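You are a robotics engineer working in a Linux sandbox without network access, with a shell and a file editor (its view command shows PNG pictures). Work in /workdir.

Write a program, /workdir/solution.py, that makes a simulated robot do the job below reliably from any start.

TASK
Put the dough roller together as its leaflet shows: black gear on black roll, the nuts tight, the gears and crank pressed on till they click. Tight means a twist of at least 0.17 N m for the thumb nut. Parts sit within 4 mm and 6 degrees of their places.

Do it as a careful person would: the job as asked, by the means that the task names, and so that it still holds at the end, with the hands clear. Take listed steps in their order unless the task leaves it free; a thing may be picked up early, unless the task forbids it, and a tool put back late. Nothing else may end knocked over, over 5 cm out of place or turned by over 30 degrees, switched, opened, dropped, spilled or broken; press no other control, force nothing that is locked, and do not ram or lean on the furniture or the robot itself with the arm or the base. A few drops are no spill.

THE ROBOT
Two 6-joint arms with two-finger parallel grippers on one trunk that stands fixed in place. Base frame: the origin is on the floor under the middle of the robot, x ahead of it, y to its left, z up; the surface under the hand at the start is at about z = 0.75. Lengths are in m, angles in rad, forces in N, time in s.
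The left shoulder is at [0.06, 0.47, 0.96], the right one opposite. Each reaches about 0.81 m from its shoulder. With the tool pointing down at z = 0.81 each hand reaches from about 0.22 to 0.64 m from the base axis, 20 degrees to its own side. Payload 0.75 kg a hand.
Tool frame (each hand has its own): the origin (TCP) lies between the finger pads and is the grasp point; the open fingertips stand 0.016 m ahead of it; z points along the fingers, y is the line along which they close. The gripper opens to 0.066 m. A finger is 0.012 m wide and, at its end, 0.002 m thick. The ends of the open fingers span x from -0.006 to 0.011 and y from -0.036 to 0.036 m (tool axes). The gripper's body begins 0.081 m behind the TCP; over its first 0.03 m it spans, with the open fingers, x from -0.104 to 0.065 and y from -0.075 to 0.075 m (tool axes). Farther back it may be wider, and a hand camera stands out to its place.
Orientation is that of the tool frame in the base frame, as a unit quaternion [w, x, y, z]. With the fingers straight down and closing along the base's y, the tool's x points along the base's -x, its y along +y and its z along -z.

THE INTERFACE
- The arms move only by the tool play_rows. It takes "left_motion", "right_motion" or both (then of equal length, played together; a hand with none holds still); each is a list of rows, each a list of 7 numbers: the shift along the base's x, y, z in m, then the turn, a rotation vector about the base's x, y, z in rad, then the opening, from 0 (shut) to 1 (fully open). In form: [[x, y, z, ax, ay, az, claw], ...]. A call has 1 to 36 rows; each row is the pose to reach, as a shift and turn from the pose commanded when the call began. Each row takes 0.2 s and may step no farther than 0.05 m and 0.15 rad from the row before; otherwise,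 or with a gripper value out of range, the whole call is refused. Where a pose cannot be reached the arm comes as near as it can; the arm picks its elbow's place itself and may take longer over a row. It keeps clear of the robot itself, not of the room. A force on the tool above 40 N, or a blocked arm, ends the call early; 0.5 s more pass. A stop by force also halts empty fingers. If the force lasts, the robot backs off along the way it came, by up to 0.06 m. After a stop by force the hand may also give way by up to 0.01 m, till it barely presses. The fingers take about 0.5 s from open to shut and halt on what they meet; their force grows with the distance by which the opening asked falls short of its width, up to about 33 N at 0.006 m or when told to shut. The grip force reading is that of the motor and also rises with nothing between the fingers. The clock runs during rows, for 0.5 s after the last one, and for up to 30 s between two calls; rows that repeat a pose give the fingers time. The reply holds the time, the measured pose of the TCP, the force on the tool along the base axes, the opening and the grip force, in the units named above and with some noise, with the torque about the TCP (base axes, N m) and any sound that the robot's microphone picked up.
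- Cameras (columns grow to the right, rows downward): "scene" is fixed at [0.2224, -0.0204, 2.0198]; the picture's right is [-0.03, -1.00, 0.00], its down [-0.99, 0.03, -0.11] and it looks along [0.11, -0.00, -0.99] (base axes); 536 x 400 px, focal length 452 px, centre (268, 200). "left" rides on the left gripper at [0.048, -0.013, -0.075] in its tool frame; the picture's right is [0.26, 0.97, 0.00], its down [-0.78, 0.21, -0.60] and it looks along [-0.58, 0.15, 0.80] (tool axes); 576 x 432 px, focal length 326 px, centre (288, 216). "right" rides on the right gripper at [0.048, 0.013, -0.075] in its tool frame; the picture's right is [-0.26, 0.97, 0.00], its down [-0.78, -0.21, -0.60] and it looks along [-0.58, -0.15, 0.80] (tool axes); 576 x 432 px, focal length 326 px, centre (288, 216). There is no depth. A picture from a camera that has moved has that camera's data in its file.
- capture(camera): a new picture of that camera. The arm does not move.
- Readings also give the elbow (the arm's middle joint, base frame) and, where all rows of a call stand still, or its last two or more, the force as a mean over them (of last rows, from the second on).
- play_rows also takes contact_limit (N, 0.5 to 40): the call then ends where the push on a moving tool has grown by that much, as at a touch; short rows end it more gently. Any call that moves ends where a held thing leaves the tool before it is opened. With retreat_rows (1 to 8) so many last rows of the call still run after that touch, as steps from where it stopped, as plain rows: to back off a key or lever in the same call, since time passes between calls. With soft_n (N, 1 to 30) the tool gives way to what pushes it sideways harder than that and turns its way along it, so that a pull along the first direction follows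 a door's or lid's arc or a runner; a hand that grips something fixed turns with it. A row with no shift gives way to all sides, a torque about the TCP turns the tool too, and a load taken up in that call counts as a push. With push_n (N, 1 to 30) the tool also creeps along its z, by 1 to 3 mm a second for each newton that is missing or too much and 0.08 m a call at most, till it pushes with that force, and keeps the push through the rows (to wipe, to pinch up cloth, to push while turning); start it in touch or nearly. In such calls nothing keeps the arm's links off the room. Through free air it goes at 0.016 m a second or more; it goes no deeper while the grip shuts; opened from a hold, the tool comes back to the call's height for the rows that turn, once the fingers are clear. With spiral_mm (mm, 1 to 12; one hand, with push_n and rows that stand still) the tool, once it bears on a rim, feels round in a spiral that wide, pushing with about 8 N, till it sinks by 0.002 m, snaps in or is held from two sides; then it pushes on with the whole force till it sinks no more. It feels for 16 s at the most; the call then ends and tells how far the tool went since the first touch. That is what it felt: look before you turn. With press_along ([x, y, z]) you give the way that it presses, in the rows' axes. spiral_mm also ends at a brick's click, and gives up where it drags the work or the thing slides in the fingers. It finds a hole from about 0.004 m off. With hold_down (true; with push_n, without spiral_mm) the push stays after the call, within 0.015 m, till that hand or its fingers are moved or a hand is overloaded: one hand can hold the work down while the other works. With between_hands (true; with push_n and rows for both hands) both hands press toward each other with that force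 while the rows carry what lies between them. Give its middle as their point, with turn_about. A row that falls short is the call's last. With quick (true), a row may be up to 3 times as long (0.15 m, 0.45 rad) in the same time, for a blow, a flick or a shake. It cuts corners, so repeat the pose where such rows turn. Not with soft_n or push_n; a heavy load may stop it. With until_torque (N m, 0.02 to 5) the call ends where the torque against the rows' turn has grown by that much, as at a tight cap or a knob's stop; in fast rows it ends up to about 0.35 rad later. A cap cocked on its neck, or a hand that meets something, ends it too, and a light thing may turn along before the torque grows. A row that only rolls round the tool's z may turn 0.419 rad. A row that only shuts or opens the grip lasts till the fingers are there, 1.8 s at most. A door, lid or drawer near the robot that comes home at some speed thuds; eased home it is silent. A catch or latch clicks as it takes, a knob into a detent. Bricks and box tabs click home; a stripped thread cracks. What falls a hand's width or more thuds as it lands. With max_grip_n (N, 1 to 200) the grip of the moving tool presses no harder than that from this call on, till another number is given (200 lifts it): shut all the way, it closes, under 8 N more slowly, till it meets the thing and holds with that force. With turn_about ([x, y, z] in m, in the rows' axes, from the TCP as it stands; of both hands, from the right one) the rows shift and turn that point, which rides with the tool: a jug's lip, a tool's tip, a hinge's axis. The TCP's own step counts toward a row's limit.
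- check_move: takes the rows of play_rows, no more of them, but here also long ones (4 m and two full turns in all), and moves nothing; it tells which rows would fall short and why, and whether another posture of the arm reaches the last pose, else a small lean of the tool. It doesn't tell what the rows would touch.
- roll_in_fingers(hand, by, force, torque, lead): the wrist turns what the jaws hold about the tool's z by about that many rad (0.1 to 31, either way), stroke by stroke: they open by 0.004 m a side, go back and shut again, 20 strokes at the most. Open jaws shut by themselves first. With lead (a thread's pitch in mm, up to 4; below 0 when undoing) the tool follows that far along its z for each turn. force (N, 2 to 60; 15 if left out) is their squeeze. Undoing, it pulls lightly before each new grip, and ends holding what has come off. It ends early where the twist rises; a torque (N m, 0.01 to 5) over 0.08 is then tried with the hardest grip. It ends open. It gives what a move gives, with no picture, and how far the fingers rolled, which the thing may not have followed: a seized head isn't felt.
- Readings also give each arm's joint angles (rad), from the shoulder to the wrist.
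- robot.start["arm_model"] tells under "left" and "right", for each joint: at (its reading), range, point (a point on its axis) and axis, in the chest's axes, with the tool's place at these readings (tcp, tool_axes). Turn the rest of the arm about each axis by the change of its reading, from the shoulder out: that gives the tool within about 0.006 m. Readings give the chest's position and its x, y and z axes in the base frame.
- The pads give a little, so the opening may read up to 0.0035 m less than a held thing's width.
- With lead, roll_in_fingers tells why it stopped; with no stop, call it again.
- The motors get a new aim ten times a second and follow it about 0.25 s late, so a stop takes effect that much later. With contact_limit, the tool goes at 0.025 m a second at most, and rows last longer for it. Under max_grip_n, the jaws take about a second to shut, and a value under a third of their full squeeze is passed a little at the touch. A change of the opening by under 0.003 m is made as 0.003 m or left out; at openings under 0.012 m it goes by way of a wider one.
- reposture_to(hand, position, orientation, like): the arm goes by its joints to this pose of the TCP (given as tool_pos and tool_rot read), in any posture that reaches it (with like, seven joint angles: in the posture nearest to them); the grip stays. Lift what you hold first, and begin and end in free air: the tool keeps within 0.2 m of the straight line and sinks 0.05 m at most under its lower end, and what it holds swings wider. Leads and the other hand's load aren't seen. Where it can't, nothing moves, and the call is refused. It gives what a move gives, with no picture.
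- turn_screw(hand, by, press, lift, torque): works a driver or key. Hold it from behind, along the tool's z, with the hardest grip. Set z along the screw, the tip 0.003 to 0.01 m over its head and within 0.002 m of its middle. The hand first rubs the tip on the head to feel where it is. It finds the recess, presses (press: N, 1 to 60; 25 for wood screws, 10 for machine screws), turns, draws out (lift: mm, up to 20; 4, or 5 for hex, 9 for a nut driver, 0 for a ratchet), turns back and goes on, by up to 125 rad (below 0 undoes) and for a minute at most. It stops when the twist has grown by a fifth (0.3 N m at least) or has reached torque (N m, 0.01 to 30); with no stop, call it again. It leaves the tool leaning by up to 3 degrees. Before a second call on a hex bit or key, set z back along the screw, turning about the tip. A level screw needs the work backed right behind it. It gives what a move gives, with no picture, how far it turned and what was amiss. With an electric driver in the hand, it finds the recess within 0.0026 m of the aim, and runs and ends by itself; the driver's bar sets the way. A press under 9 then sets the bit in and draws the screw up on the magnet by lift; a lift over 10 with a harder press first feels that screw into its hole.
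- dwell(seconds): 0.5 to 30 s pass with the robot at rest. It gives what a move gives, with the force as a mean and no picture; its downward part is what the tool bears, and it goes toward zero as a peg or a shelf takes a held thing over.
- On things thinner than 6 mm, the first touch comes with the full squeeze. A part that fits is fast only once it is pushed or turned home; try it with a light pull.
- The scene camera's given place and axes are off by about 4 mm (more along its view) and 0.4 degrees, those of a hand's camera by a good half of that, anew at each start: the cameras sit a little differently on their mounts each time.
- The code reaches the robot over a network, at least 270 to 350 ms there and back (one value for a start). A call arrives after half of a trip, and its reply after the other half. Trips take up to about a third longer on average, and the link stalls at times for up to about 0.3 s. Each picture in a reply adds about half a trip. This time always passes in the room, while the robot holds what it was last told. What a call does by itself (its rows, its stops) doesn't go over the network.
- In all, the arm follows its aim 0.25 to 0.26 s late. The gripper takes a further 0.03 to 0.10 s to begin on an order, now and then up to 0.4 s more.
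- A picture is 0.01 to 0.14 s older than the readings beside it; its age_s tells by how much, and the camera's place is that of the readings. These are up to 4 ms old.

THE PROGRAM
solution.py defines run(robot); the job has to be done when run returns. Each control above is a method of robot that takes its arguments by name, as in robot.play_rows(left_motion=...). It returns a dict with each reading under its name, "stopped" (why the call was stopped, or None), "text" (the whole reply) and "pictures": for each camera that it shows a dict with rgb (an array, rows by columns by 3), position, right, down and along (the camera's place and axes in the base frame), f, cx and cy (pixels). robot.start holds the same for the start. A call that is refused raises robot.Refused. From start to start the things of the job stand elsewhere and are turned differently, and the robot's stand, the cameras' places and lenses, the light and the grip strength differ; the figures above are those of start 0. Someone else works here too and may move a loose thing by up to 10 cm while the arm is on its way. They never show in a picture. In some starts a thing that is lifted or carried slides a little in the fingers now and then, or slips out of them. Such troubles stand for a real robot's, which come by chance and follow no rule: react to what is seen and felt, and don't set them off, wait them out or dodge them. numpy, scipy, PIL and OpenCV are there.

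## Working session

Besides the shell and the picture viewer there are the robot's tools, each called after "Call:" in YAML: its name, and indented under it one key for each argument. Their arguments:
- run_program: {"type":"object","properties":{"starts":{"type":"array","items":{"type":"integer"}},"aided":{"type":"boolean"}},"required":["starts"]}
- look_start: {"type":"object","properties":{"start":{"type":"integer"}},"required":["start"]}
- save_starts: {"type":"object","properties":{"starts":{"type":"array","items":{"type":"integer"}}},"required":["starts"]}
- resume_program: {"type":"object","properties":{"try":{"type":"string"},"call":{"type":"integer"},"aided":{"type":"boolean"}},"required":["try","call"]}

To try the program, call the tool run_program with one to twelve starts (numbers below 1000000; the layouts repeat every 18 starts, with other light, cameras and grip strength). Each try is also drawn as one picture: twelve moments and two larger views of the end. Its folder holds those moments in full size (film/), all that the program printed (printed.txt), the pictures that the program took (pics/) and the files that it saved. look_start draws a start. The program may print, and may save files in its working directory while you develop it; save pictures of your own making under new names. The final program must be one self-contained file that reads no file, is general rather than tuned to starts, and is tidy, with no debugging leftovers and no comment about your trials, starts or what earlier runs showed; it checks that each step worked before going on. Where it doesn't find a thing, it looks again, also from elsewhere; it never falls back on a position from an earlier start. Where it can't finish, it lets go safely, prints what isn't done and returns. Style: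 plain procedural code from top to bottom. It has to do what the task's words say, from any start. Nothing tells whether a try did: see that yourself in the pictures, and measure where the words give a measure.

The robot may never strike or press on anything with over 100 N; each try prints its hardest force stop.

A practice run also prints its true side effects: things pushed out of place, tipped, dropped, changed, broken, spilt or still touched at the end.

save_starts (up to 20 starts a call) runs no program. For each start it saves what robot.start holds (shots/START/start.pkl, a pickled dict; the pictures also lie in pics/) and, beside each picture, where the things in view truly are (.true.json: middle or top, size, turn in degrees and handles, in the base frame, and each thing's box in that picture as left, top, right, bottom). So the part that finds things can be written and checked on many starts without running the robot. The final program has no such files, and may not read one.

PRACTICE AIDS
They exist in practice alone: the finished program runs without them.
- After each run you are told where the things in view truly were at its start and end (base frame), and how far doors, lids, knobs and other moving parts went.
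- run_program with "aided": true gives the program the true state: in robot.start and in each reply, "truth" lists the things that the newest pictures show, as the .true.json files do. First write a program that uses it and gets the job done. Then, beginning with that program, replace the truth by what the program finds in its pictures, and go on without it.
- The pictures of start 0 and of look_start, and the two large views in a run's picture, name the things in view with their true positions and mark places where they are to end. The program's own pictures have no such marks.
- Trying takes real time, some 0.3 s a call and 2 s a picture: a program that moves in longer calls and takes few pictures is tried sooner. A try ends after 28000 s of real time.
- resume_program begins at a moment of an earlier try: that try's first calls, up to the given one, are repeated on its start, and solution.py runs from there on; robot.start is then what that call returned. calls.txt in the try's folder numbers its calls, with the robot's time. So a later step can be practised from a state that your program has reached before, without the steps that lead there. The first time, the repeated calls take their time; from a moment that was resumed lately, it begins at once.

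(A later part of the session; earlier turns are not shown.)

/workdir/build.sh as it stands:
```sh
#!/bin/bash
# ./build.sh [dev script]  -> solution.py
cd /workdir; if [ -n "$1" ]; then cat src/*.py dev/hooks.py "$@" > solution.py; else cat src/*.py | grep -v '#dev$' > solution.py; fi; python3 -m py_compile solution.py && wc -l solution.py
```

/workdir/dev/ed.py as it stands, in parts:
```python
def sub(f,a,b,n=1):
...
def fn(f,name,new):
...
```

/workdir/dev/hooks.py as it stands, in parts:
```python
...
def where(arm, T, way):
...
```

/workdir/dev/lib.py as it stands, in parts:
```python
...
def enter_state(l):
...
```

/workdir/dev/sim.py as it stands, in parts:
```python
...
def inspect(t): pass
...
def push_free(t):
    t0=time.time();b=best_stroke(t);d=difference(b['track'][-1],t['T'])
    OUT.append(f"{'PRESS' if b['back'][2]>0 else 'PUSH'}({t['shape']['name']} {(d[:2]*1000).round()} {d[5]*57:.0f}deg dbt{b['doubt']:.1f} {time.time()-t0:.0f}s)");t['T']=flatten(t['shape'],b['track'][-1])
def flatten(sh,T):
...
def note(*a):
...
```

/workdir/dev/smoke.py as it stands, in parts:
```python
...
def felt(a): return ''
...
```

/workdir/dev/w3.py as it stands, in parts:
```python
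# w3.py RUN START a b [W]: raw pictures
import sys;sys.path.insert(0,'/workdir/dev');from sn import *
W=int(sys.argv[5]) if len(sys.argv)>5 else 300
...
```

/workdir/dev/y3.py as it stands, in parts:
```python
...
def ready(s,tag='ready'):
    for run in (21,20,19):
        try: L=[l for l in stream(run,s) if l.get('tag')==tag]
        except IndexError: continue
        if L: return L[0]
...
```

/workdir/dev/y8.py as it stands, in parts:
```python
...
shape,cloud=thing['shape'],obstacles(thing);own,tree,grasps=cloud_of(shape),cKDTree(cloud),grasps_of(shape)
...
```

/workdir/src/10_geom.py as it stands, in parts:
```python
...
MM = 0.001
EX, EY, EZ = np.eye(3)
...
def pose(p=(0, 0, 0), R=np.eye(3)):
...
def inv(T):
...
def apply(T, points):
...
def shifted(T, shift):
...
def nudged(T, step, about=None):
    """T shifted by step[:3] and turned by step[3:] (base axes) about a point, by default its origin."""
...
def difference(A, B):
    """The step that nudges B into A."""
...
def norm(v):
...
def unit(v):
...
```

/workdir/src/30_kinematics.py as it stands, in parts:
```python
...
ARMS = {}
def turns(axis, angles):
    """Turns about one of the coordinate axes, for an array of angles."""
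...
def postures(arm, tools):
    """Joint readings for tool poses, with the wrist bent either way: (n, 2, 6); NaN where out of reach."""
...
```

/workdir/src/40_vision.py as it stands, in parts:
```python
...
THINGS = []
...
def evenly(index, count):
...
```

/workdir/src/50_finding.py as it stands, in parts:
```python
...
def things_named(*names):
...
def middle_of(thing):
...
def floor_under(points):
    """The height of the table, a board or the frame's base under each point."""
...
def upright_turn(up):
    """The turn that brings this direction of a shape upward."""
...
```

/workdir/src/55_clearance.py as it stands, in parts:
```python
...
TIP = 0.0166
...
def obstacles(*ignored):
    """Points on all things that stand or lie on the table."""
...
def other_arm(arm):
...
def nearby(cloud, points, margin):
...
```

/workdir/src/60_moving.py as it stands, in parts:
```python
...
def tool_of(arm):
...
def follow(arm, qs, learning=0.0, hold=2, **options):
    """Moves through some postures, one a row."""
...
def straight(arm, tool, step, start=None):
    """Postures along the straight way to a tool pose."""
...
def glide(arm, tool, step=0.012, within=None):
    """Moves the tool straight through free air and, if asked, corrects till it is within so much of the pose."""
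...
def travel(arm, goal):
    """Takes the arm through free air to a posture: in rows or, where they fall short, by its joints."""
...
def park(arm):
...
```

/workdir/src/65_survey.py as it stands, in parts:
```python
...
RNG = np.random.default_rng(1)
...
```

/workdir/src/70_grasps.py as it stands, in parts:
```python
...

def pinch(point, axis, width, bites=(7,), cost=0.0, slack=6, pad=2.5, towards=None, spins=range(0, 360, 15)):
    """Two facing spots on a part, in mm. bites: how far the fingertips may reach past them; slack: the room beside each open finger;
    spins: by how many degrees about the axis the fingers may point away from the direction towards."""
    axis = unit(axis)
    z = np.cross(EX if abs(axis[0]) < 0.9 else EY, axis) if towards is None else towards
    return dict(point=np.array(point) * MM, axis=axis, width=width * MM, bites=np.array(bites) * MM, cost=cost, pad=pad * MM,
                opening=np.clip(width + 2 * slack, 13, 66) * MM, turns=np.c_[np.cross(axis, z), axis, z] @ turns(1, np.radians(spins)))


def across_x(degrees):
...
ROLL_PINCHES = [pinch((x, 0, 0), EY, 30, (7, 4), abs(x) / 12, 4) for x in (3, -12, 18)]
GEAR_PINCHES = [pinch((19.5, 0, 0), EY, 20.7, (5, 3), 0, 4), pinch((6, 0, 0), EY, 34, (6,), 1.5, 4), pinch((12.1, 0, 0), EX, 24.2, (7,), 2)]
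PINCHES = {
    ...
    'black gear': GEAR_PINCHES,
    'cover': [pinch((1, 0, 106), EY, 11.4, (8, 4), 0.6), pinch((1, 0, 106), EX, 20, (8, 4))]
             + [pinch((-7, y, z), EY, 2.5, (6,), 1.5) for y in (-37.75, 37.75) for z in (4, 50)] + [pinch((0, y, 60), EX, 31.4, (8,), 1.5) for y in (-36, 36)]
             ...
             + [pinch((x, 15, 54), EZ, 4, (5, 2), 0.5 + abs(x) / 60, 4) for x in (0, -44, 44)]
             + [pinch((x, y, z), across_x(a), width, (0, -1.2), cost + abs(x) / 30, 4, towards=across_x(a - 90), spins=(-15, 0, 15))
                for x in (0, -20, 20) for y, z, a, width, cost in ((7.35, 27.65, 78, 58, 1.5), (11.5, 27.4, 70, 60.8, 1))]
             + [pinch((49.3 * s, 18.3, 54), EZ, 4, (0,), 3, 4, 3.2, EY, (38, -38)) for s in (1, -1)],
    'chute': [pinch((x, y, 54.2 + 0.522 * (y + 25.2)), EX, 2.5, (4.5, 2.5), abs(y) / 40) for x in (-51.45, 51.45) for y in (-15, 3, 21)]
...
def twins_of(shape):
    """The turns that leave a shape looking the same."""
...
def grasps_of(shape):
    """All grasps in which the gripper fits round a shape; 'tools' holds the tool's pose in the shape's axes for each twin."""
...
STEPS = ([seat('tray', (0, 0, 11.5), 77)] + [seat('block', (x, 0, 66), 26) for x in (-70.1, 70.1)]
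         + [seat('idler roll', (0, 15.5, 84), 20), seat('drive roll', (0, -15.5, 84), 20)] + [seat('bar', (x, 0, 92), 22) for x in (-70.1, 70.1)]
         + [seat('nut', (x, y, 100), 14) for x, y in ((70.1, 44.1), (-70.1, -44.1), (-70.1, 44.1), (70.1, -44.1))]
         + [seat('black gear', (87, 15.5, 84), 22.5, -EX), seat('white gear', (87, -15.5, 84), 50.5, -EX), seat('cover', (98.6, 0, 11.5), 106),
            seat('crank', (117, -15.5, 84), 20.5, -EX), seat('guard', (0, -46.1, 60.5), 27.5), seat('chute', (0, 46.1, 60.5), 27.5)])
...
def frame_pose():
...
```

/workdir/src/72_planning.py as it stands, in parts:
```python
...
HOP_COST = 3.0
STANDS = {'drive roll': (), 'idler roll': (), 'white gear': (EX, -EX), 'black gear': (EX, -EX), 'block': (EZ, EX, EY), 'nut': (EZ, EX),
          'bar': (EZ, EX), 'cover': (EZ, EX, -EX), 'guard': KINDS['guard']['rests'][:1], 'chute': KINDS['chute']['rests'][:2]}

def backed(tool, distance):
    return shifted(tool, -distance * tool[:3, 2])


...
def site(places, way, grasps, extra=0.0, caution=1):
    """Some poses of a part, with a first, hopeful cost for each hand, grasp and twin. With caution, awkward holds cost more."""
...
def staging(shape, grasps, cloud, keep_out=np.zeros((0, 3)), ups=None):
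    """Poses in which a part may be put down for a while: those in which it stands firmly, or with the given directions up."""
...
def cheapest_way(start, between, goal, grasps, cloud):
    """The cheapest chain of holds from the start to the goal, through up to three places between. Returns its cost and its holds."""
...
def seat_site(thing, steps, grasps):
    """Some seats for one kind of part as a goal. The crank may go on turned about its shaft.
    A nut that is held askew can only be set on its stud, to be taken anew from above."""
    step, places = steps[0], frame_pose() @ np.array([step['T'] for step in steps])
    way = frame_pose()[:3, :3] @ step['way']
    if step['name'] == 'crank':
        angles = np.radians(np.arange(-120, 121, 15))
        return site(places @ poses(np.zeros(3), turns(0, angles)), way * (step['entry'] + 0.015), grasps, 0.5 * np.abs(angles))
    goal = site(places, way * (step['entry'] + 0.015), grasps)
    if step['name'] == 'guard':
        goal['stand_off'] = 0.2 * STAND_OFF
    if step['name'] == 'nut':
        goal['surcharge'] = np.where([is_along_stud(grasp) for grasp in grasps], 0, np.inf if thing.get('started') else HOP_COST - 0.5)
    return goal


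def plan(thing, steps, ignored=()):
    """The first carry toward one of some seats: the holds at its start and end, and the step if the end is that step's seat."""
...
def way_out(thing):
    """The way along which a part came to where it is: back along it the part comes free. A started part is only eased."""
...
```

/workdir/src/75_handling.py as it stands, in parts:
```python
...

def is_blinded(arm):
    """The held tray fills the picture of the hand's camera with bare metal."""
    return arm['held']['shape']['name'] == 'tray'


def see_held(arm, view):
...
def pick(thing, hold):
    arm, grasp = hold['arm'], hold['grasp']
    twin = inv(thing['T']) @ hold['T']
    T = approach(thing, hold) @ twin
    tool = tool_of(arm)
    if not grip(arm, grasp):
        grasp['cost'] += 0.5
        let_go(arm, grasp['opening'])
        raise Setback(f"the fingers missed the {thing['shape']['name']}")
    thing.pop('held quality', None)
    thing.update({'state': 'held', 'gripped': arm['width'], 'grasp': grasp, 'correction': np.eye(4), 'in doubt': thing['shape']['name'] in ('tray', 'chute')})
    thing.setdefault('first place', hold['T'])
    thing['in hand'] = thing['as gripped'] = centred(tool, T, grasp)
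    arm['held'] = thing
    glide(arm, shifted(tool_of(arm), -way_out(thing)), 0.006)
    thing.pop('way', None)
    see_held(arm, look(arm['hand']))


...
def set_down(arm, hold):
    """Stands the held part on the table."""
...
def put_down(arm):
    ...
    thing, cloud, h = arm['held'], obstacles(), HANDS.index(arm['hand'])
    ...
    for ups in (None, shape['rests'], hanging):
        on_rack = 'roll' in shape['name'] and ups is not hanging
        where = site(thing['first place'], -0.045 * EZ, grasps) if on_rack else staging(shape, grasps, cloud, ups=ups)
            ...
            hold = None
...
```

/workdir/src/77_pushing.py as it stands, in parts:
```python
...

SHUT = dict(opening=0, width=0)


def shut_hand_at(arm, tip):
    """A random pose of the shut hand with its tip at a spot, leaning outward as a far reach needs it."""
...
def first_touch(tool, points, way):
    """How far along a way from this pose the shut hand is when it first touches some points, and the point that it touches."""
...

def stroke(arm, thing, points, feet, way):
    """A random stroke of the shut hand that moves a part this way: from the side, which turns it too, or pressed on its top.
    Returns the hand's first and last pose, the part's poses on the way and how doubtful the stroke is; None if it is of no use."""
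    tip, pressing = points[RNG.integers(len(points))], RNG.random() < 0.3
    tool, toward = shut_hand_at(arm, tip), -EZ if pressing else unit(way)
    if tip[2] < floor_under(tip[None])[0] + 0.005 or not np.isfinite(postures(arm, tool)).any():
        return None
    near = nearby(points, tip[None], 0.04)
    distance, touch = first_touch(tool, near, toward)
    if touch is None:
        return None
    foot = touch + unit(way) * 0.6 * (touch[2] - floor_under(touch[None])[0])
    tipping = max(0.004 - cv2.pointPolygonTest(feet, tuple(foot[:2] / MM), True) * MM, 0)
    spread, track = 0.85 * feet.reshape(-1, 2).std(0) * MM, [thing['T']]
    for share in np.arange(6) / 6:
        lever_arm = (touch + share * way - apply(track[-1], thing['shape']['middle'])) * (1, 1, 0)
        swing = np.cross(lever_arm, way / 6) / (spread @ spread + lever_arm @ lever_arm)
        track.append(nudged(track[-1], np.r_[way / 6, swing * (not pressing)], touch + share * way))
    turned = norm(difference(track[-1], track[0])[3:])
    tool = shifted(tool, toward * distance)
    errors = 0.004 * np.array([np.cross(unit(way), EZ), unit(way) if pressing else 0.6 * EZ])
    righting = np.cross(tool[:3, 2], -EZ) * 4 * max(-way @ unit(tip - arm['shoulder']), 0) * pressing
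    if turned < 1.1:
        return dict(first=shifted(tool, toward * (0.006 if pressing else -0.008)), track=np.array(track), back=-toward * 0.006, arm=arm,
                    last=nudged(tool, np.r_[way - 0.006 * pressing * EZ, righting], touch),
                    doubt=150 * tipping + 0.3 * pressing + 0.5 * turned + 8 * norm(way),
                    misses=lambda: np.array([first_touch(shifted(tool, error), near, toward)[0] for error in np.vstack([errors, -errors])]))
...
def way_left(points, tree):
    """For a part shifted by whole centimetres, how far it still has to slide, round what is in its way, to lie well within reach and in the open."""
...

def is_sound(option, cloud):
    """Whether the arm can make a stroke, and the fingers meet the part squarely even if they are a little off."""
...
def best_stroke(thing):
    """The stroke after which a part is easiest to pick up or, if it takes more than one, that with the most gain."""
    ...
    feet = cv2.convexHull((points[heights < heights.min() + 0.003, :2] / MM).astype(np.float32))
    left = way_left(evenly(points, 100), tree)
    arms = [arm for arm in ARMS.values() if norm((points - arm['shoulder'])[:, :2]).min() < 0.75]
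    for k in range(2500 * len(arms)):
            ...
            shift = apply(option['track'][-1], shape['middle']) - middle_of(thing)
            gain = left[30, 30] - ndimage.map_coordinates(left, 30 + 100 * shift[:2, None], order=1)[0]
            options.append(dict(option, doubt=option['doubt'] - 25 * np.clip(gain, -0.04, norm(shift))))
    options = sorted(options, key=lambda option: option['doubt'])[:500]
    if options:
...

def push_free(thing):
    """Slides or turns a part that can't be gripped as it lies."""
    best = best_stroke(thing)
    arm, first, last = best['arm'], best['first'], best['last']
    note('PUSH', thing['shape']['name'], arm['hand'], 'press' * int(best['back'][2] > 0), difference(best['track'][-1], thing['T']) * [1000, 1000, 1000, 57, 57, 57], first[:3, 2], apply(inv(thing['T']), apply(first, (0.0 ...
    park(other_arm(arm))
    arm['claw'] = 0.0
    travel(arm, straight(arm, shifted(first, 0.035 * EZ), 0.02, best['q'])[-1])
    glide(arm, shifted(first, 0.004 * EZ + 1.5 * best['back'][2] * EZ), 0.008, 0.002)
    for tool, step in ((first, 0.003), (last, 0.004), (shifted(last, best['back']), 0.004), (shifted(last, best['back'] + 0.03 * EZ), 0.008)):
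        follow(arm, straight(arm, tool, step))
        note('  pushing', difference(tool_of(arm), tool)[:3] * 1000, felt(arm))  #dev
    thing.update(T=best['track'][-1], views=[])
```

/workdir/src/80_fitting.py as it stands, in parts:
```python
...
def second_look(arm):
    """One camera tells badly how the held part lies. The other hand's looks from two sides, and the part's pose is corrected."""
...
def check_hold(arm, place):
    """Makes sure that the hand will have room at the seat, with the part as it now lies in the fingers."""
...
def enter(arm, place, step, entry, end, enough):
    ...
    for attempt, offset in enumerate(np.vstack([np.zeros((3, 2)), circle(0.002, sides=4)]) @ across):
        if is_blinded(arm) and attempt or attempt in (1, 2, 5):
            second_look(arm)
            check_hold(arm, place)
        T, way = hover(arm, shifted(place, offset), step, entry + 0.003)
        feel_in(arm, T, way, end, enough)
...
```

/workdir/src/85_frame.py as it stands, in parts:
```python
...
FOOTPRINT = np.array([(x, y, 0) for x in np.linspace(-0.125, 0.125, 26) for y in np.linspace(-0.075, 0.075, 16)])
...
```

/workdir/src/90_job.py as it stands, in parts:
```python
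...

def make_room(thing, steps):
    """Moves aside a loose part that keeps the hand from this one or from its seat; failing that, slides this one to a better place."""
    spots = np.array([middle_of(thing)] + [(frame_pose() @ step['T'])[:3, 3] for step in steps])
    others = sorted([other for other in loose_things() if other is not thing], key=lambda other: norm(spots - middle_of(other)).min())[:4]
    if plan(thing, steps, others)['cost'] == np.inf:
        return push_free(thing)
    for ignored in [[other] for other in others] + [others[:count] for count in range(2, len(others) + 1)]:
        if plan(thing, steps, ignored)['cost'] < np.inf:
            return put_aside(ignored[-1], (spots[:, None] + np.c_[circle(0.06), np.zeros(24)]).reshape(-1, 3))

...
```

```bash
cd /workdir && cat > /tmp/e4.py <<'EOF'
import sys; sys.path.insert(0,'/workdir/dev')
from ed import *
fn('75','is_blinded','''
def is_blinded(arm):
    """A held tray or chute fills the picture of the hand's camera with bare metal."""
    return arm['held']['shape']['name'] in ('tray', 'chute')
''')
sub('75',"'in doubt': thing['shape']['name'] in ('tray', 'chute')})","'in doubt': False})")
sub('80','''        if is_blinded(arm) and attempt or attempt in (1, 2, 5):
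            second_look(arm)
            check_hold(arm, place)
''','''        arm['held']['in doubt'] |= is_blinded(arm) or attempt in (1, 2, 5)
''')
# ---- grasps
sub('70',"def pinch(point, axis, width, bites=(7,), cost=0.0, slack=6, pad=2.5, towards=None, spins=range(0, 360, 15)):","def pinch(point, axis, width, bites=(7,), cost=0.0, slack=6, pad=2.5, towards=None, spins=range(0, 360, 15), firm=True):")
sub('70','''    spins: by how many degrees about the axis the fingers may point away from the direction towards."""''','''    spins: by how many degrees about the axis the fingers may point away from the direction towards; firm: fit for mounting."""''')
sub('70',"cost=cost, pad=pad * MM,\n","cost=cost, pad=pad * MM, firm=firm,\n")
sub('70','''             + [pinch((x, y, z), across_x(a), width, (0, -1.2), cost + abs(x) / 30, 4, towards=across_x(a - 90), spins=(-15, 0, 15))
                for x in (0, -20, 20) for y, z, a, width, cost in ((7.35, 27.65, 78, 58, 1.5), (11.5, 27.4, 70, 60.8, 1))]
             + [pinch((49.3 * s, 18.3, 54), EZ, 4, (0,), 3, 4, 3.2, EY, (38, -38)) for s in (1, -1)],''','''             + [pinch((x, y, z), across_x(a), width, (0, -1.2), cost + abs(x) / 30 + abs(spin) / 6, 4, 2.5, across_x(a - 90), [spin], spin == 0)
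                for x in (0, -20, 20) for spin in (-15, 0, 15) for y, z, a, width, cost in ((7.35, 27.65, 78, 58, 1.5), (11.5, 27.4, 70, 60.8, 1))]
             + [pinch((x, 18.3, 54), EZ, 4, (0,), 3, 4, 3.2, EY, (38, -38), False) for x in (49.3, -49.3)],''')
sub('70',"pinch((19.5, 0, 0), EY, 20.7, (5, 3), 0, 4)","pinch((20.3, 0, 0), EY, 20.7, (5, 3), 0, 4)")
sub('70',"[pinch((1, 0, 106), EY, 11.4, (8, 4), 0.6), pinch((1, 0, 106), EX, 20, (8, 4))]","[pinch((1, 0, 108), EY, 11.4, (8, 4), 0.6), pinch((1, 0, 108), EX, 20, (8, 4))]")
sub('72',"'white gear': (EX, -EX), 'black gear': (EX, -EX),","'white gear': (EX, -EX, EZ), 'black gear': (EX, -EX, EZ),")
sub('72','''    goal = site(places, way * (step['entry'] + 0.015), grasps)
''','''    goal = site(places, way * (step['entry'] + 0.015), grasps)
    goal['surcharge'] = np.where([grasp['firm'] for grasp in grasps], 0, np.inf)
''')
sub('75',"""'roll' in shape['name'] and ups is not hanging""","""'roll' in shape['name'] and ups is None""")
EOF
python3 /tmp/e4.py && cat dev/y5.py | head -30; cat dev/y8.py | head -30
```

```text
exec(open('dev/y3.py').read().split("if __name__")[0])
def gmap(nm,rest,ds=(.55,.6,.63,.66,.68,.70,.72,.74)):
    sh=KINDS[nm];grasps=grasps_of(sh);arm=ARMS['left'];cloud=np.zeros((1,3));print(nm,rest,len(grasps))
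    for d in ds:
        out=f'{d:.2f} '
        for yaw in range(0,360,15):
            R=turns(2,np.radians(yaw))@upright_turn(sh['rests'][rest]);c=(sh['corners']-sh['middle'])@R.T
            T=pose(arm['shoulder']*(1,1,0)+(d,0,TABLE_Z-c[:,2].min())-R@sh['middle'],R)
            w=site(T,-0.045*EZ,grasps);own=np.array([g['cost'] for g in grasps]);h=None
            while not h and (w['least'][0,0]+own).min()<np.inf:
                g=(w['least'][0,0]+own).argmin();h=settle(w,0,0,g,grasps,cloud)
            out+=(f"{[p['point'] is h['grasp']['point'] for p in PINCHES[nm]].index(True):2d}:{min(9,(w['least'][0,0]+own).min()):.0f} " if h else '  .  ')
        print(out,flush=True)
if __name__=='__main__':
    enter_state(ready(0,'surveyed'));THINGS.clear();TABLE['right']=-0.3
    print('     '+''.join(f'{y:4d} ' for y in range(0,360,15)))
    gmap('guard',0);gmap('chute',0);gmap('chute',1);gmap('block',0,(.66,.68,.70,.72,.74))
exec(open('dev/sim.py').read().split("if __name__=='__main__':\n    names")[0])
class Stop(Exception): pass
def push_free(t): raise Stop(t)
s=int(sys.argv[1]);nm=sys.argv[2]
try: dry(s,[nm])
except Stop as e: thing=e.args[0]
shape,cloud=thing['shape'],obstacles(thing);own,tree,grasps=cloud_of(shape),cKDTree(cloud),grasps_of(shape)
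points=apply(thing['T'],own);heights=points[:,2]-floor_under(points)
feet=cv2.convexHull((points[heights<heights.min()+0.003,:2]/MM).astype(np.float32));arm=nearer_arm(middle_of(thing))
print(middle_of(thing),thing['T'][:3,:3],norm((middle_of(thing)-arm['shoulder'])[:2]),heights.min(),feet.reshape(-1,2).std(0))
O=[o for o in (stroke(arm,thing,points,feet,turns(2,RNG.uniform(0,2*np.pi))[0]*RNG.uniform(0.02,0.085)) for _ in range(3000)) if o]
print(len(O));O.sort(key=lambda o:-abs(difference(o['track'][-1],thing['T'])[5]))
for o in O[:25]:
    d=difference(o['track'][-1],thing['T']);c=apply(o['track'][-1],shape['middle'])
    w=site(o['track'][-1],-0.045*EZ,grasps)
    print(((c-middle_of(thing))[:2]*1000).round(),round(d[5]*57),'gain',round(gain_of(o['track'],evenly(own,150),tree),3),'d',round(norm((c-arm['shoulder'])[:2]),3),'doubt',round(o['doubt'],1),'sound',is_sound(o,cloud),o['q'] is not None,(o['misses']()*1000).round(),round(float(cheapest_way(w,None,staging(shape,grasps,cloud),grasps,cloud)[0]),1))
```

```bash
cd /workdir && cat > /tmp/e5.py <<'EOF'
import sys; sys.path.insert(0,'/workdir/dev')
from ed import *
fn('77','stroke','''
def stroke(arm, thing, points, feet, way):
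    """A random stroke of the shut hand that pushes a part this way, which turns it too.
    Returns the hand's first and last pose, the part's poses on the way and how doubtful the stroke is; None if it is of no use."""
    tip, toward = points[RNG.integers(len(points))], unit(way)
    tool = shut_hand_at(arm, tip)
    if tip[2] < floor_under(tip[None])[0] + 0.005 or not np.isfinite(postures(arm, tool)).any():
        return None
    near = nearby(points, tip[None], 0.04)
    distance, touch = first_touch(tool, near, toward)
    if touch is None:
        return None
    foot = touch + toward * 0.6 * (touch[2] - floor_under(touch[None])[0])
    tipping = max(0.004 - cv2.pointPolygonTest(feet, tuple(foot[:2] / MM), True) * MM, 0)
    spread, track = 0.85 * feet.reshape(-1, 2).std(0) * MM, [thing['T']]
    for share in np.arange(6) / 6:
        lever_arm = (touch + share * way - apply(track[-1], thing['shape']['middle'])) * (1, 1, 0)
        swing = np.cross(lever_arm, way / 6) / (spread @ spread + lever_arm @ lever_arm)
        track.append(nudged(track[-1], np.r_[way / 6, swing], touch + share * way))
    turned, tool = difference(track[-1], track[0])[5], shifted(tool, toward * distance)
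    errors = 0.004 * np.array([np.cross(toward, EZ), 0.6 * EZ])
    if abs(turned) < 1.1:
        return dict(first=shifted(tool, -0.008 * toward), last=shifted(tool, way), track=np.array(track), turned=turned, arm=arm,
                    doubt=150 * tipping + 0.5 * abs(turned) + 8 * norm(way),
                    misses=lambda: np.array([first_touch(shifted(tool, error), near, toward)[0] for error in np.vstack([errors, -errors])]))
''')
sub('77','''def is_sound(option, cloud):''','''def turn_left(thing, grasps):
    """For a part turned on the spot by each of YAWS, how far it still has to turn to lie well for some hand."""
    places = [nudged(thing['T'], np.r_[0, 0, 0, yaw * EZ], middle_of(thing)) for yaw in YAWS]
    costs = (site(places, -0.045 * EZ, grasps)['least'] + [grasp['cost'] for grasp in grasps]).min((1, 2))
    costs = np.minimum(ndimage.maximum_filter1d(costs, 3, mode='wrap'), costs + 3)
    good = YAWS[costs < min(costs.min() + 2, 99)]
    return np.abs((YAWS[:, None] - good + np.pi) % (2 * np.pi) - np.pi).min(1, initial=np.pi)


def is_sound(option, cloud):''')
sub('77','''SHUT = dict(opening=0, width=0)
''','''SHUT = dict(opening=0, width=0)
YAWS = np.radians(np.arange(-180, 180, 10))
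''')
sub('77','''    left = way_left(evenly(points, 100), tree)
''','''    left, to_turn = way_left(evenly(points, 100), tree), turn_left(thing, grasps)
''')
sub('77','''            gain = left[30, 30] - ndimage.map_coordinates(left, 30 + 100 * shift[:2, None], order=1)[0]
            options.append(dict(option, doubt=option['doubt'] - 25 * np.clip(gain, -0.04, norm(shift))))
''','''            gain = np.clip(left[30, 30] - ndimage.map_coordinates(left, 30 + 100 * shift[:2, None], order=1)[0], -0.04, norm(shift))
            gain += 0.1 * (np.interp(0, YAWS, to_turn) - np.interp(option['turned'], YAWS, to_turn))
            options.append(dict(option, doubt=option['doubt'] - 25 * gain))
''')
fn('77','push_free','''
def push_free(thing):
    """Slides or turns a part that can't be gripped as it lies."""
    best = best_stroke(thing)
    arm, first, last = best['arm'], best['first'], best['last']
    clear = shifted(last, 0.006 * unit(first[:3, 3] - last[:3, 3]))
    note('PUSH', thing['shape']['name'], arm['hand'], difference(best['track'][-1], thing['T']) * [1000, 1000, 1000, 57, 57, 57], first[:3, 2], apply(inv(thing['T']), apply(first, (0.003, 0, TIP))) * 1000)  #dev
    park(other_arm(arm))
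    arm['claw'] = 0.0
    travel(arm, straight(arm, shifted(first, 0.035 * EZ), 0.02, best['q'])[-1])
    glide(arm, shifted(first, 0.004 * EZ), 0.008, 0.002)
    for tool, step in ((first, 0.003), (last, 0.004), (clear, 0.004), (shifted(clear, 0.03 * EZ), 0.008)):
        follow(arm, straight(arm, tool, step))
        note('  pushing', difference(tool_of(arm), tool)[:3] * 1000, felt(arm))  #dev
    thing.update(T=best['track'][-1], views=[])
''')
sub('dev/y3.py',"for run in (21,20,19):","for run in (21,20,19) if s<18 else (25,):")
sub('dev/sim.py',"{'PRESS' if b['back'][2]>0 else 'PUSH'}","PUSH")
EOF
python3 /tmp/e5.py && (timeout 560 python3 dev/sim.py 31 27 block guard chute > /tmp/s1.txt 2>&1 & timeout 560 python3 dev/sim.py 18 35 24 block guard chute > /tmp/s2.txt 2>&1; wait); cat /tmp/s1.txt /tmp/s2.txt
```

```text
31 (52s) block.r0:0>0v tray.r0:4>5v FRAME block.r0:0>0 $inf PUSH(block [ 22. -46.] 39deg dbt-2.1 26s) $inf cover.r1:15>15v block.r0:45>45 guard.l0:47>30 $8.0 chute.l0:31>37v chute.l1:22>22v chute.l1:38>30
27 (51s) block.r0:0>0v FRAME block.r0:0>0 block.r0:44>45 $inf PUSH(guard [-77.   9.] -14deg dbt-1.7 11s) $inf PUSH(guard [-38.  40.] -30deg dbt0.4 26s) $12.4 guard.l9:16>16v guard.l17:5>70 $8.8 chute.l0:31>37v chute.l0:7>7v chute.l1:38>30
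18 (56s) block.l0:0>0v nut.r0:0>0v tray.r0:5>5v FRAME block.l0:0>0 block.r0:0>0 $inf PUSH(guard [8. 8.] -12deg dbt0.2 25s) $10.9 guard.l26:44>44v guard.l23:5>70 $inf !!no way to take hold of the chute $inf PUSH(chute [  7. -59.] 34deg dbt3.6 5s) chute.r0:45>45
35 (19s) guard.l22:13>13v block.r0:0>0v FRAME block.r0:0>0 block.r0:15>15 $inf chute.r1:14>23v $34.5 guard.l10:13>13v $25.2 guard.l14:20>20v $9.4 guard.r26:44>44v guard.r11:5>70 chute.r1:38>30
24 (25s) block.r0:0>0v FRAME block.r0:0>0 block.r0:45>45 guard.l0:39>0 $inf PUSH(chute [20. 18.] -11deg dbt0.4 17s) $8.1 chute.l9:63>63v chute.l3:8>60
```

```bash
cd /workdir && cat > dev/a3.py <<'EOF'
# every part in every rest pose at some drop spots: is there a plan?
exec(open('dev/y3.py').read().split("if __name__")[0])
def scene(name,s=32):
    enter_state(ready(s,'ready'))
    for a in ARMS.values(): a['held']=None
    for st in STEPS: st['thing']=None;st['done']=False
    for st in STEPS:
        if st['name']==name: break
        t=[t for t in things_named(st['name']) if t['state']=='loose'][0];t['T']=frame_pose()@st['T'];t['state']='fixed';st['thing']=t;st['done']=True
    t=things_named(name)[0];THINGS[:]=[u for u in THINGS if u['state']!='loose' or u is t];return t,[st for st in STEPS if st['name']==name]
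def lay(t,rest,xy,yaw):
    sh=t['shape'];R=turns(2,yaw)@upright_turn(unit(rest));c=(sh['corners']-sh['middle'])@R.T;p=np.r_[xy,0]
    p[2]=floor_under(p[None])[0]-c[:,2].min();t['T']=pose(p-R@sh['middle'],R)
if __name__=='__main__':
  for name in sys.argv[1:]:
    t,steps=scene(name);F=frame_pose()[:3,3];sh=t['shape']
    rests=list(sh['rests'])+{'tray':[-EZ],'block':[EY],'cover':[-EZ],'crank':[EX,-EX]}.get(name,[])
    for rest in rests:
        out=[];t0=time.time()
        for xy in ((F[0]+0.15,F[1]+0.03),(0.42,F[1]-0.26),(0.55,F[1]+0.15)):
            for yaw in (0.3,1.9,3.3,5.0):
                lay(t,rest,xy,yaw);out.append(f"{plan(t,steps)['cost']:5.1f}")
            out.append('|')
        print(f'{name:11s}',unit(rest).round(1),' '.join(out),f'{time.time()-t0:.0f}s',flush=True)
EOF
(timeout 570 python3 dev/a3.py tray block "drive roll" bar nut "white gear" > /tmp/s1.txt 2>&1 & timeout 570 python3 dev/a3.py cover crank guard chute > /tmp/s2.txt 2>&1; wait); cat /tmp/s1.txt /tmp/s2.txt
```

```text
tray        [0. 0. 1.]   2.2   1.9   1.3   1.9 |   1.2   1.2   1.2   1.2 |   4.8   7.3   4.8   8.1 | 19s
tray        [-0. -0. -1.]   inf   inf   inf   inf |   inf   inf   inf   inf |   inf   inf   inf   inf | 6s
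block       [0. 0. 1.]   0.3   0.1   0.1   0.1 |  -0.0  -0.0  -0.0  -0.0 |   0.2   inf   0.2   inf | 4s
block       [1. 0. 0.]   4.6   8.0   4.4   8.0 |   4.4   4.4   4.4   4.4 |   4.5   inf   4.4   inf | 25s
block       [-0. -0. -1.]   4.4   inf   4.3   inf |   4.3   4.3   4.3   4.3 |   4.3   inf   4.3   inf | 32s
block       [0. 1. 0.]   0.5   3.5   3.6   3.5 |   0.5   0.5   0.5   0.5 |   3.7   4.2   0.5   4.2 | 14s
drive roll  [0. 0. 1.]   0.7   0.7   1.0   0.9 |   0.7   0.7   0.7   0.7 |   0.9   2.4   2.8   0.9 | 4s
bar         [0. 0. 1.]   0.3   0.1   0.1   0.1 |   0.0   0.0   0.0   0.0 |   0.2   0.7   0.2   0.7 | 1s
bar         [1. 0. 0.]   1.3   1.4   5.2   5.1 |   1.1   1.1   1.2   1.1 |   5.4   inf   5.3   1.1 | 8s
bar         [-0. -0. -1.]   inf   inf   inf   inf |   inf   inf   inf   inf |   inf   inf   inf   inf | 10s
nut         [0. 0. 1.]   2.6   2.6   2.6   2.6 |   0.1   0.1   0.1   0.1 |   2.8   2.8   2.8   2.8 | 8s
nut         [1. 0. 0.]   3.1   3.3   4.8   6.3 |   3.1   3.0   3.0   3.0 |   3.6   6.3   5.7   3.0 | 19s
nut         [-0. -0. -1.]   6.8   6.8   6.8   6.8 |   6.8   6.8   6.8   6.8 |   6.9   6.9   7.0   6.9 | 61s
nut         [0.8 0.  0.6]   2.7   1.4   3.0   2.9 |   0.4   0.4   1.0   2.7 |   3.1   3.5   3.4   2.7 | 7s
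white gear  [0. 0. 1.]   3.3   2.7   0.8   0.5 |   0.5   0.6   0.5   0.5 |   4.8   3.5   1.3   1.5 | 6s
white gear  [1. 0. 0.]   0.1   0.1   0.1   0.1 |   0.1   0.1   0.1   0.1 |   0.9   1.1   3.3   0.8 | 4s
white gear  [-1. -0. -0.]   5.4   5.4   5.4   5.4 |   5.4   5.4   5.4   5.4 |   5.8   5.8   5.8   5.8 | 27s
cover       [0. 0. 1.]   0.5   0.1   0.4   0.1 |  -0.0  -0.0  -0.0  -0.0 |   1.1   0.9   1.3   0.8 | 1s
cover       [1. 0. 0.]   5.3   1.1   5.5   4.3 |   4.7   1.1   1.1   1.5 |   6.3   6.0   8.0   4.3 | 15s
cover       [-1. -0. -0.]   5.8   4.3   5.8   1.2 |   4.1   4.7   5.0   1.1 |  10.6   4.3   5.2   5.8 | 22s
cover       [0. 1. 0.]   0.9   inf   3.7   5.0 |   0.7   3.5   3.6   4.7 |   inf   inf   3.7   inf | 18s
cover       [-0. -1. -0.]   3.7   4.9   0.7   inf |   3.6   4.6   0.7   1.2 |   3.7   inf   inf   inf | 20s
cover       [-0. -0. -1.]   6.3   6.3   6.5   6.0 |   6.0   6.3   6.3   6.0 |   6.3   6.0   6.3   6.3 | 30s
crank       [0. 1. 0.]   6.9   2.9   2.5   inf |   2.4   2.4   2.4   2.4 |   7.4   7.3   8.7   7.7 | 24s
crank       [-0. -1. -0.]   3.3   7.0   7.6   2.5 |   2.5   2.8   2.5   2.5 |   7.8   7.7   7.7   7.7 | 22s
crank       [1. 0. 0.]   0.4   0.1   0.8   1.1 |   0.4   0.1   0.1   0.1 |   2.7   0.7   8.3   3.1 | 8s
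crank       [-1. -0. -0.]   7.5   4.2   8.0   inf |   3.9   4.0   4.0   7.4 |   inf   inf   inf   inf | 55s
guard       [ 0.  -0.9  0.4]   2.8   inf  12.1   2.6 |   1.9   1.9   1.9   1.9 |   inf   inf  15.2  11.9 | 6s
guard       [0. 1. 0.]   inf   inf   inf   inf |   inf   inf   inf   inf |   inf   inf   inf   inf | 8s
guard       [-0. -0. -1.]   inf   inf   inf   inf |   inf   inf   inf   inf |   inf   inf   inf   inf | 9s
guard       [0. 0. 1.]   0.1   0.3   0.1   0.3 |  -0.0  -0.0  -0.0  -0.0 |   inf   inf   inf   0.2 | 2s
chute       [ 0.  -0.9  0.4]   2.8   0.5   0.5   4.0 |   0.4   0.4   0.3   0.4 |   0.4   3.9   0.8   7.6 | 8s
chute       [0.  0.9 0.5]   0.5   4.8   4.1   1.3 |   0.3   0.6   1.5   0.3 |   1.7   8.8   5.1   4.5 | 11s
chute       [ 0.   0.5 -0.9]   inf   inf   inf   inf |   inf   inf   inf   inf |   inf   inf   inf   inf | 12s
chute       [0. 0. 1.]   0.1   0.2   0.1   0.1 |   0.1   0.1   0.1   0.1 |   1.5   3.9   0.7   0.4 | 1s
```

```bash
cd /workdir && cat > /tmp/e6.py <<'EOF'
import sys; sys.path.insert(0,'/workdir/dev')
from ed import *
sub('72','''

def backed(tool, distance):''','''
# An overturned part is set down askew, with one of these directions up, and falls from there into a pose in which it stands.
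TOPPLES = {'guard': unit([(0.35, -0.25, 0.9), (-0.35, -0.25, 0.9), (0, -0.87, -0.5)]), 'bar': unit([(0.77, 0, -0.64)])}


def backed(tool, distance):''')
sub('72','''[:2]}

# An overturned''','''[:2]}
# An overturned''')
fn('85','put_aside','''
def put_aside(thing, keep_out, ups=None):
    """Moves a loose part to a free spot away from some points."""
    inspect(thing)
    grasps, cloud = grasps_of(thing['shape']), obstacles(thing)
    start, goal = site(thing['T'], way_out(thing), grasps), staging(thing['shape'], grasps, cloud, keep_out, ups)
    holds = cheapest_way(start, None, goal, grasps, cloud)[1]
    if not holds:
        return push_free(thing)
    pick(thing, holds[0])
    set_down(holds[0]['arm'], holds[1])
''')
sub('90','''def make_room(thing, steps):
    """Moves aside a loose part that keeps the hand from this one or from its seat; failing that, slides this one to a better place."""
''','''def is_overturned(thing):
    name, ups = thing['shape']['name'], twins_of(thing['shape'])[:, :3, :3] @ thing['T'][2, :3]
    return name in TOPPLES and np.max(ups @ np.transpose(STANDS[name])) < 0.7


def make_room(thing, steps):
    """Moves aside a loose part that keeps the hand from this one or from its seat; failing that, rights this one or slides it on."""
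''')
sub('90','''    if plan(thing, steps, others)['cost'] == np.inf:
        return push_free(thing)
''','''    if plan(thing, steps, others)['cost'] == np.inf:
        return put_aside(thing, apply(frame_pose(), FOOTPRINT), TOPPLES[thing['shape']['name']]) if is_overturned(thing) else push_free(thing)
''')
EOF
python3 /tmp/e6.py; cat > dev/a4.py <<'EOF'
exec(open('dev/a3.py').read().split("if __name__=='__main__':\n  for name")[0])
for name,rest in (('guard',EY),('guard',-EZ),('bar',-EZ)):
    t,steps=scene(name);F=frame_pose()[:3,3];sh=t['shape'];out=[]
    for xy in ((F[0]+0.15,F[1]+0.03),(0.42,F[1]-0.26),(0.55,F[1]+0.15)):
        for yaw in (0.3,1.9,3.3,5.0):
            lay(t,rest,xy,yaw);grasps,cloud=grasps_of(sh),obstacles(t)
            c,h=cheapest_way(site(t['T'],way_out(t),grasps),None,staging(sh,grasps,cloud,apply(frame_pose(),FOOTPRINT),TOPPLES[name]),grasps,cloud)
            out.append(f"{c:4.1f}"+(f" {np.degrees(np.arccos(-h[0]['tool'][2,2])):.0f}>{np.degrees(np.arccos(-h[1]['tool'][2,2])):.0f}" if h else ''))
        out.append('|')
    print(name,rest,is_overturned(t),' '.join(out),flush=True)
EOF
python3 dev/a4.py
```

```text
guard [0. 1. 0.] True  inf  2.3 45>86  inf  2.3 45>86 |  inf  2.3 45>86  inf  2.7 45>86 |  inf  2.7 45>86  inf  3.5 45>86 |
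guard [-0. -0. -1.] True  1.5 0>60  1.5 15>61  1.5 0>60  2.2 15>61 |  1.5 0>60  1.5 0>60  1.5 0>60  1.5 0>60 |  inf  1.9 15>61  inf  2.0 15>61 |
bar [-0. -0. -1.] True  2.6 15>52  2.2 0>50  2.6 15>52  2.2 0>50 |  2.1 0>50  2.1 0>50  2.1 0>50  2.1 0>50 |  2.6 15>52  inf  2.8 15>52  inf |
```

```bash
cd /workdir && ./build.sh dev/full.py && python3 dev/lint.py | tail -3 && timeout 500 python3 dev/smoke.py 2>&1 | tail -8; cp -r src bak/src_c14b
```

```text
2945 solution.py
unused local name in truths
unused local way in where
unused ['FORCE_SECOND', 'SNAPS', 'TRUTH', 'across_x', 'pic', 'run', 'sys', 'truths']
[0.37 0.34 0.77]
  held 0.04 0.08 [154] 11 [ 0.08 -0.05  0.23 -0.04 -0.04  0.01] [ 1.71 -0.67  3.4   7.1  -2.32 -0.17] 58.7
  down 0.003 [-0.06  0.02 -0.08]
  down 0.006 [-0.06  0.02 -0.08]
[[-0.5  -0.36 -0.79  0.65]
 [ 0.87 -0.21 -0.45  0.18]
 [ 0.   -0.91  0.42  0.75]
 [ 0.    0.    0.    1.  ]]
```

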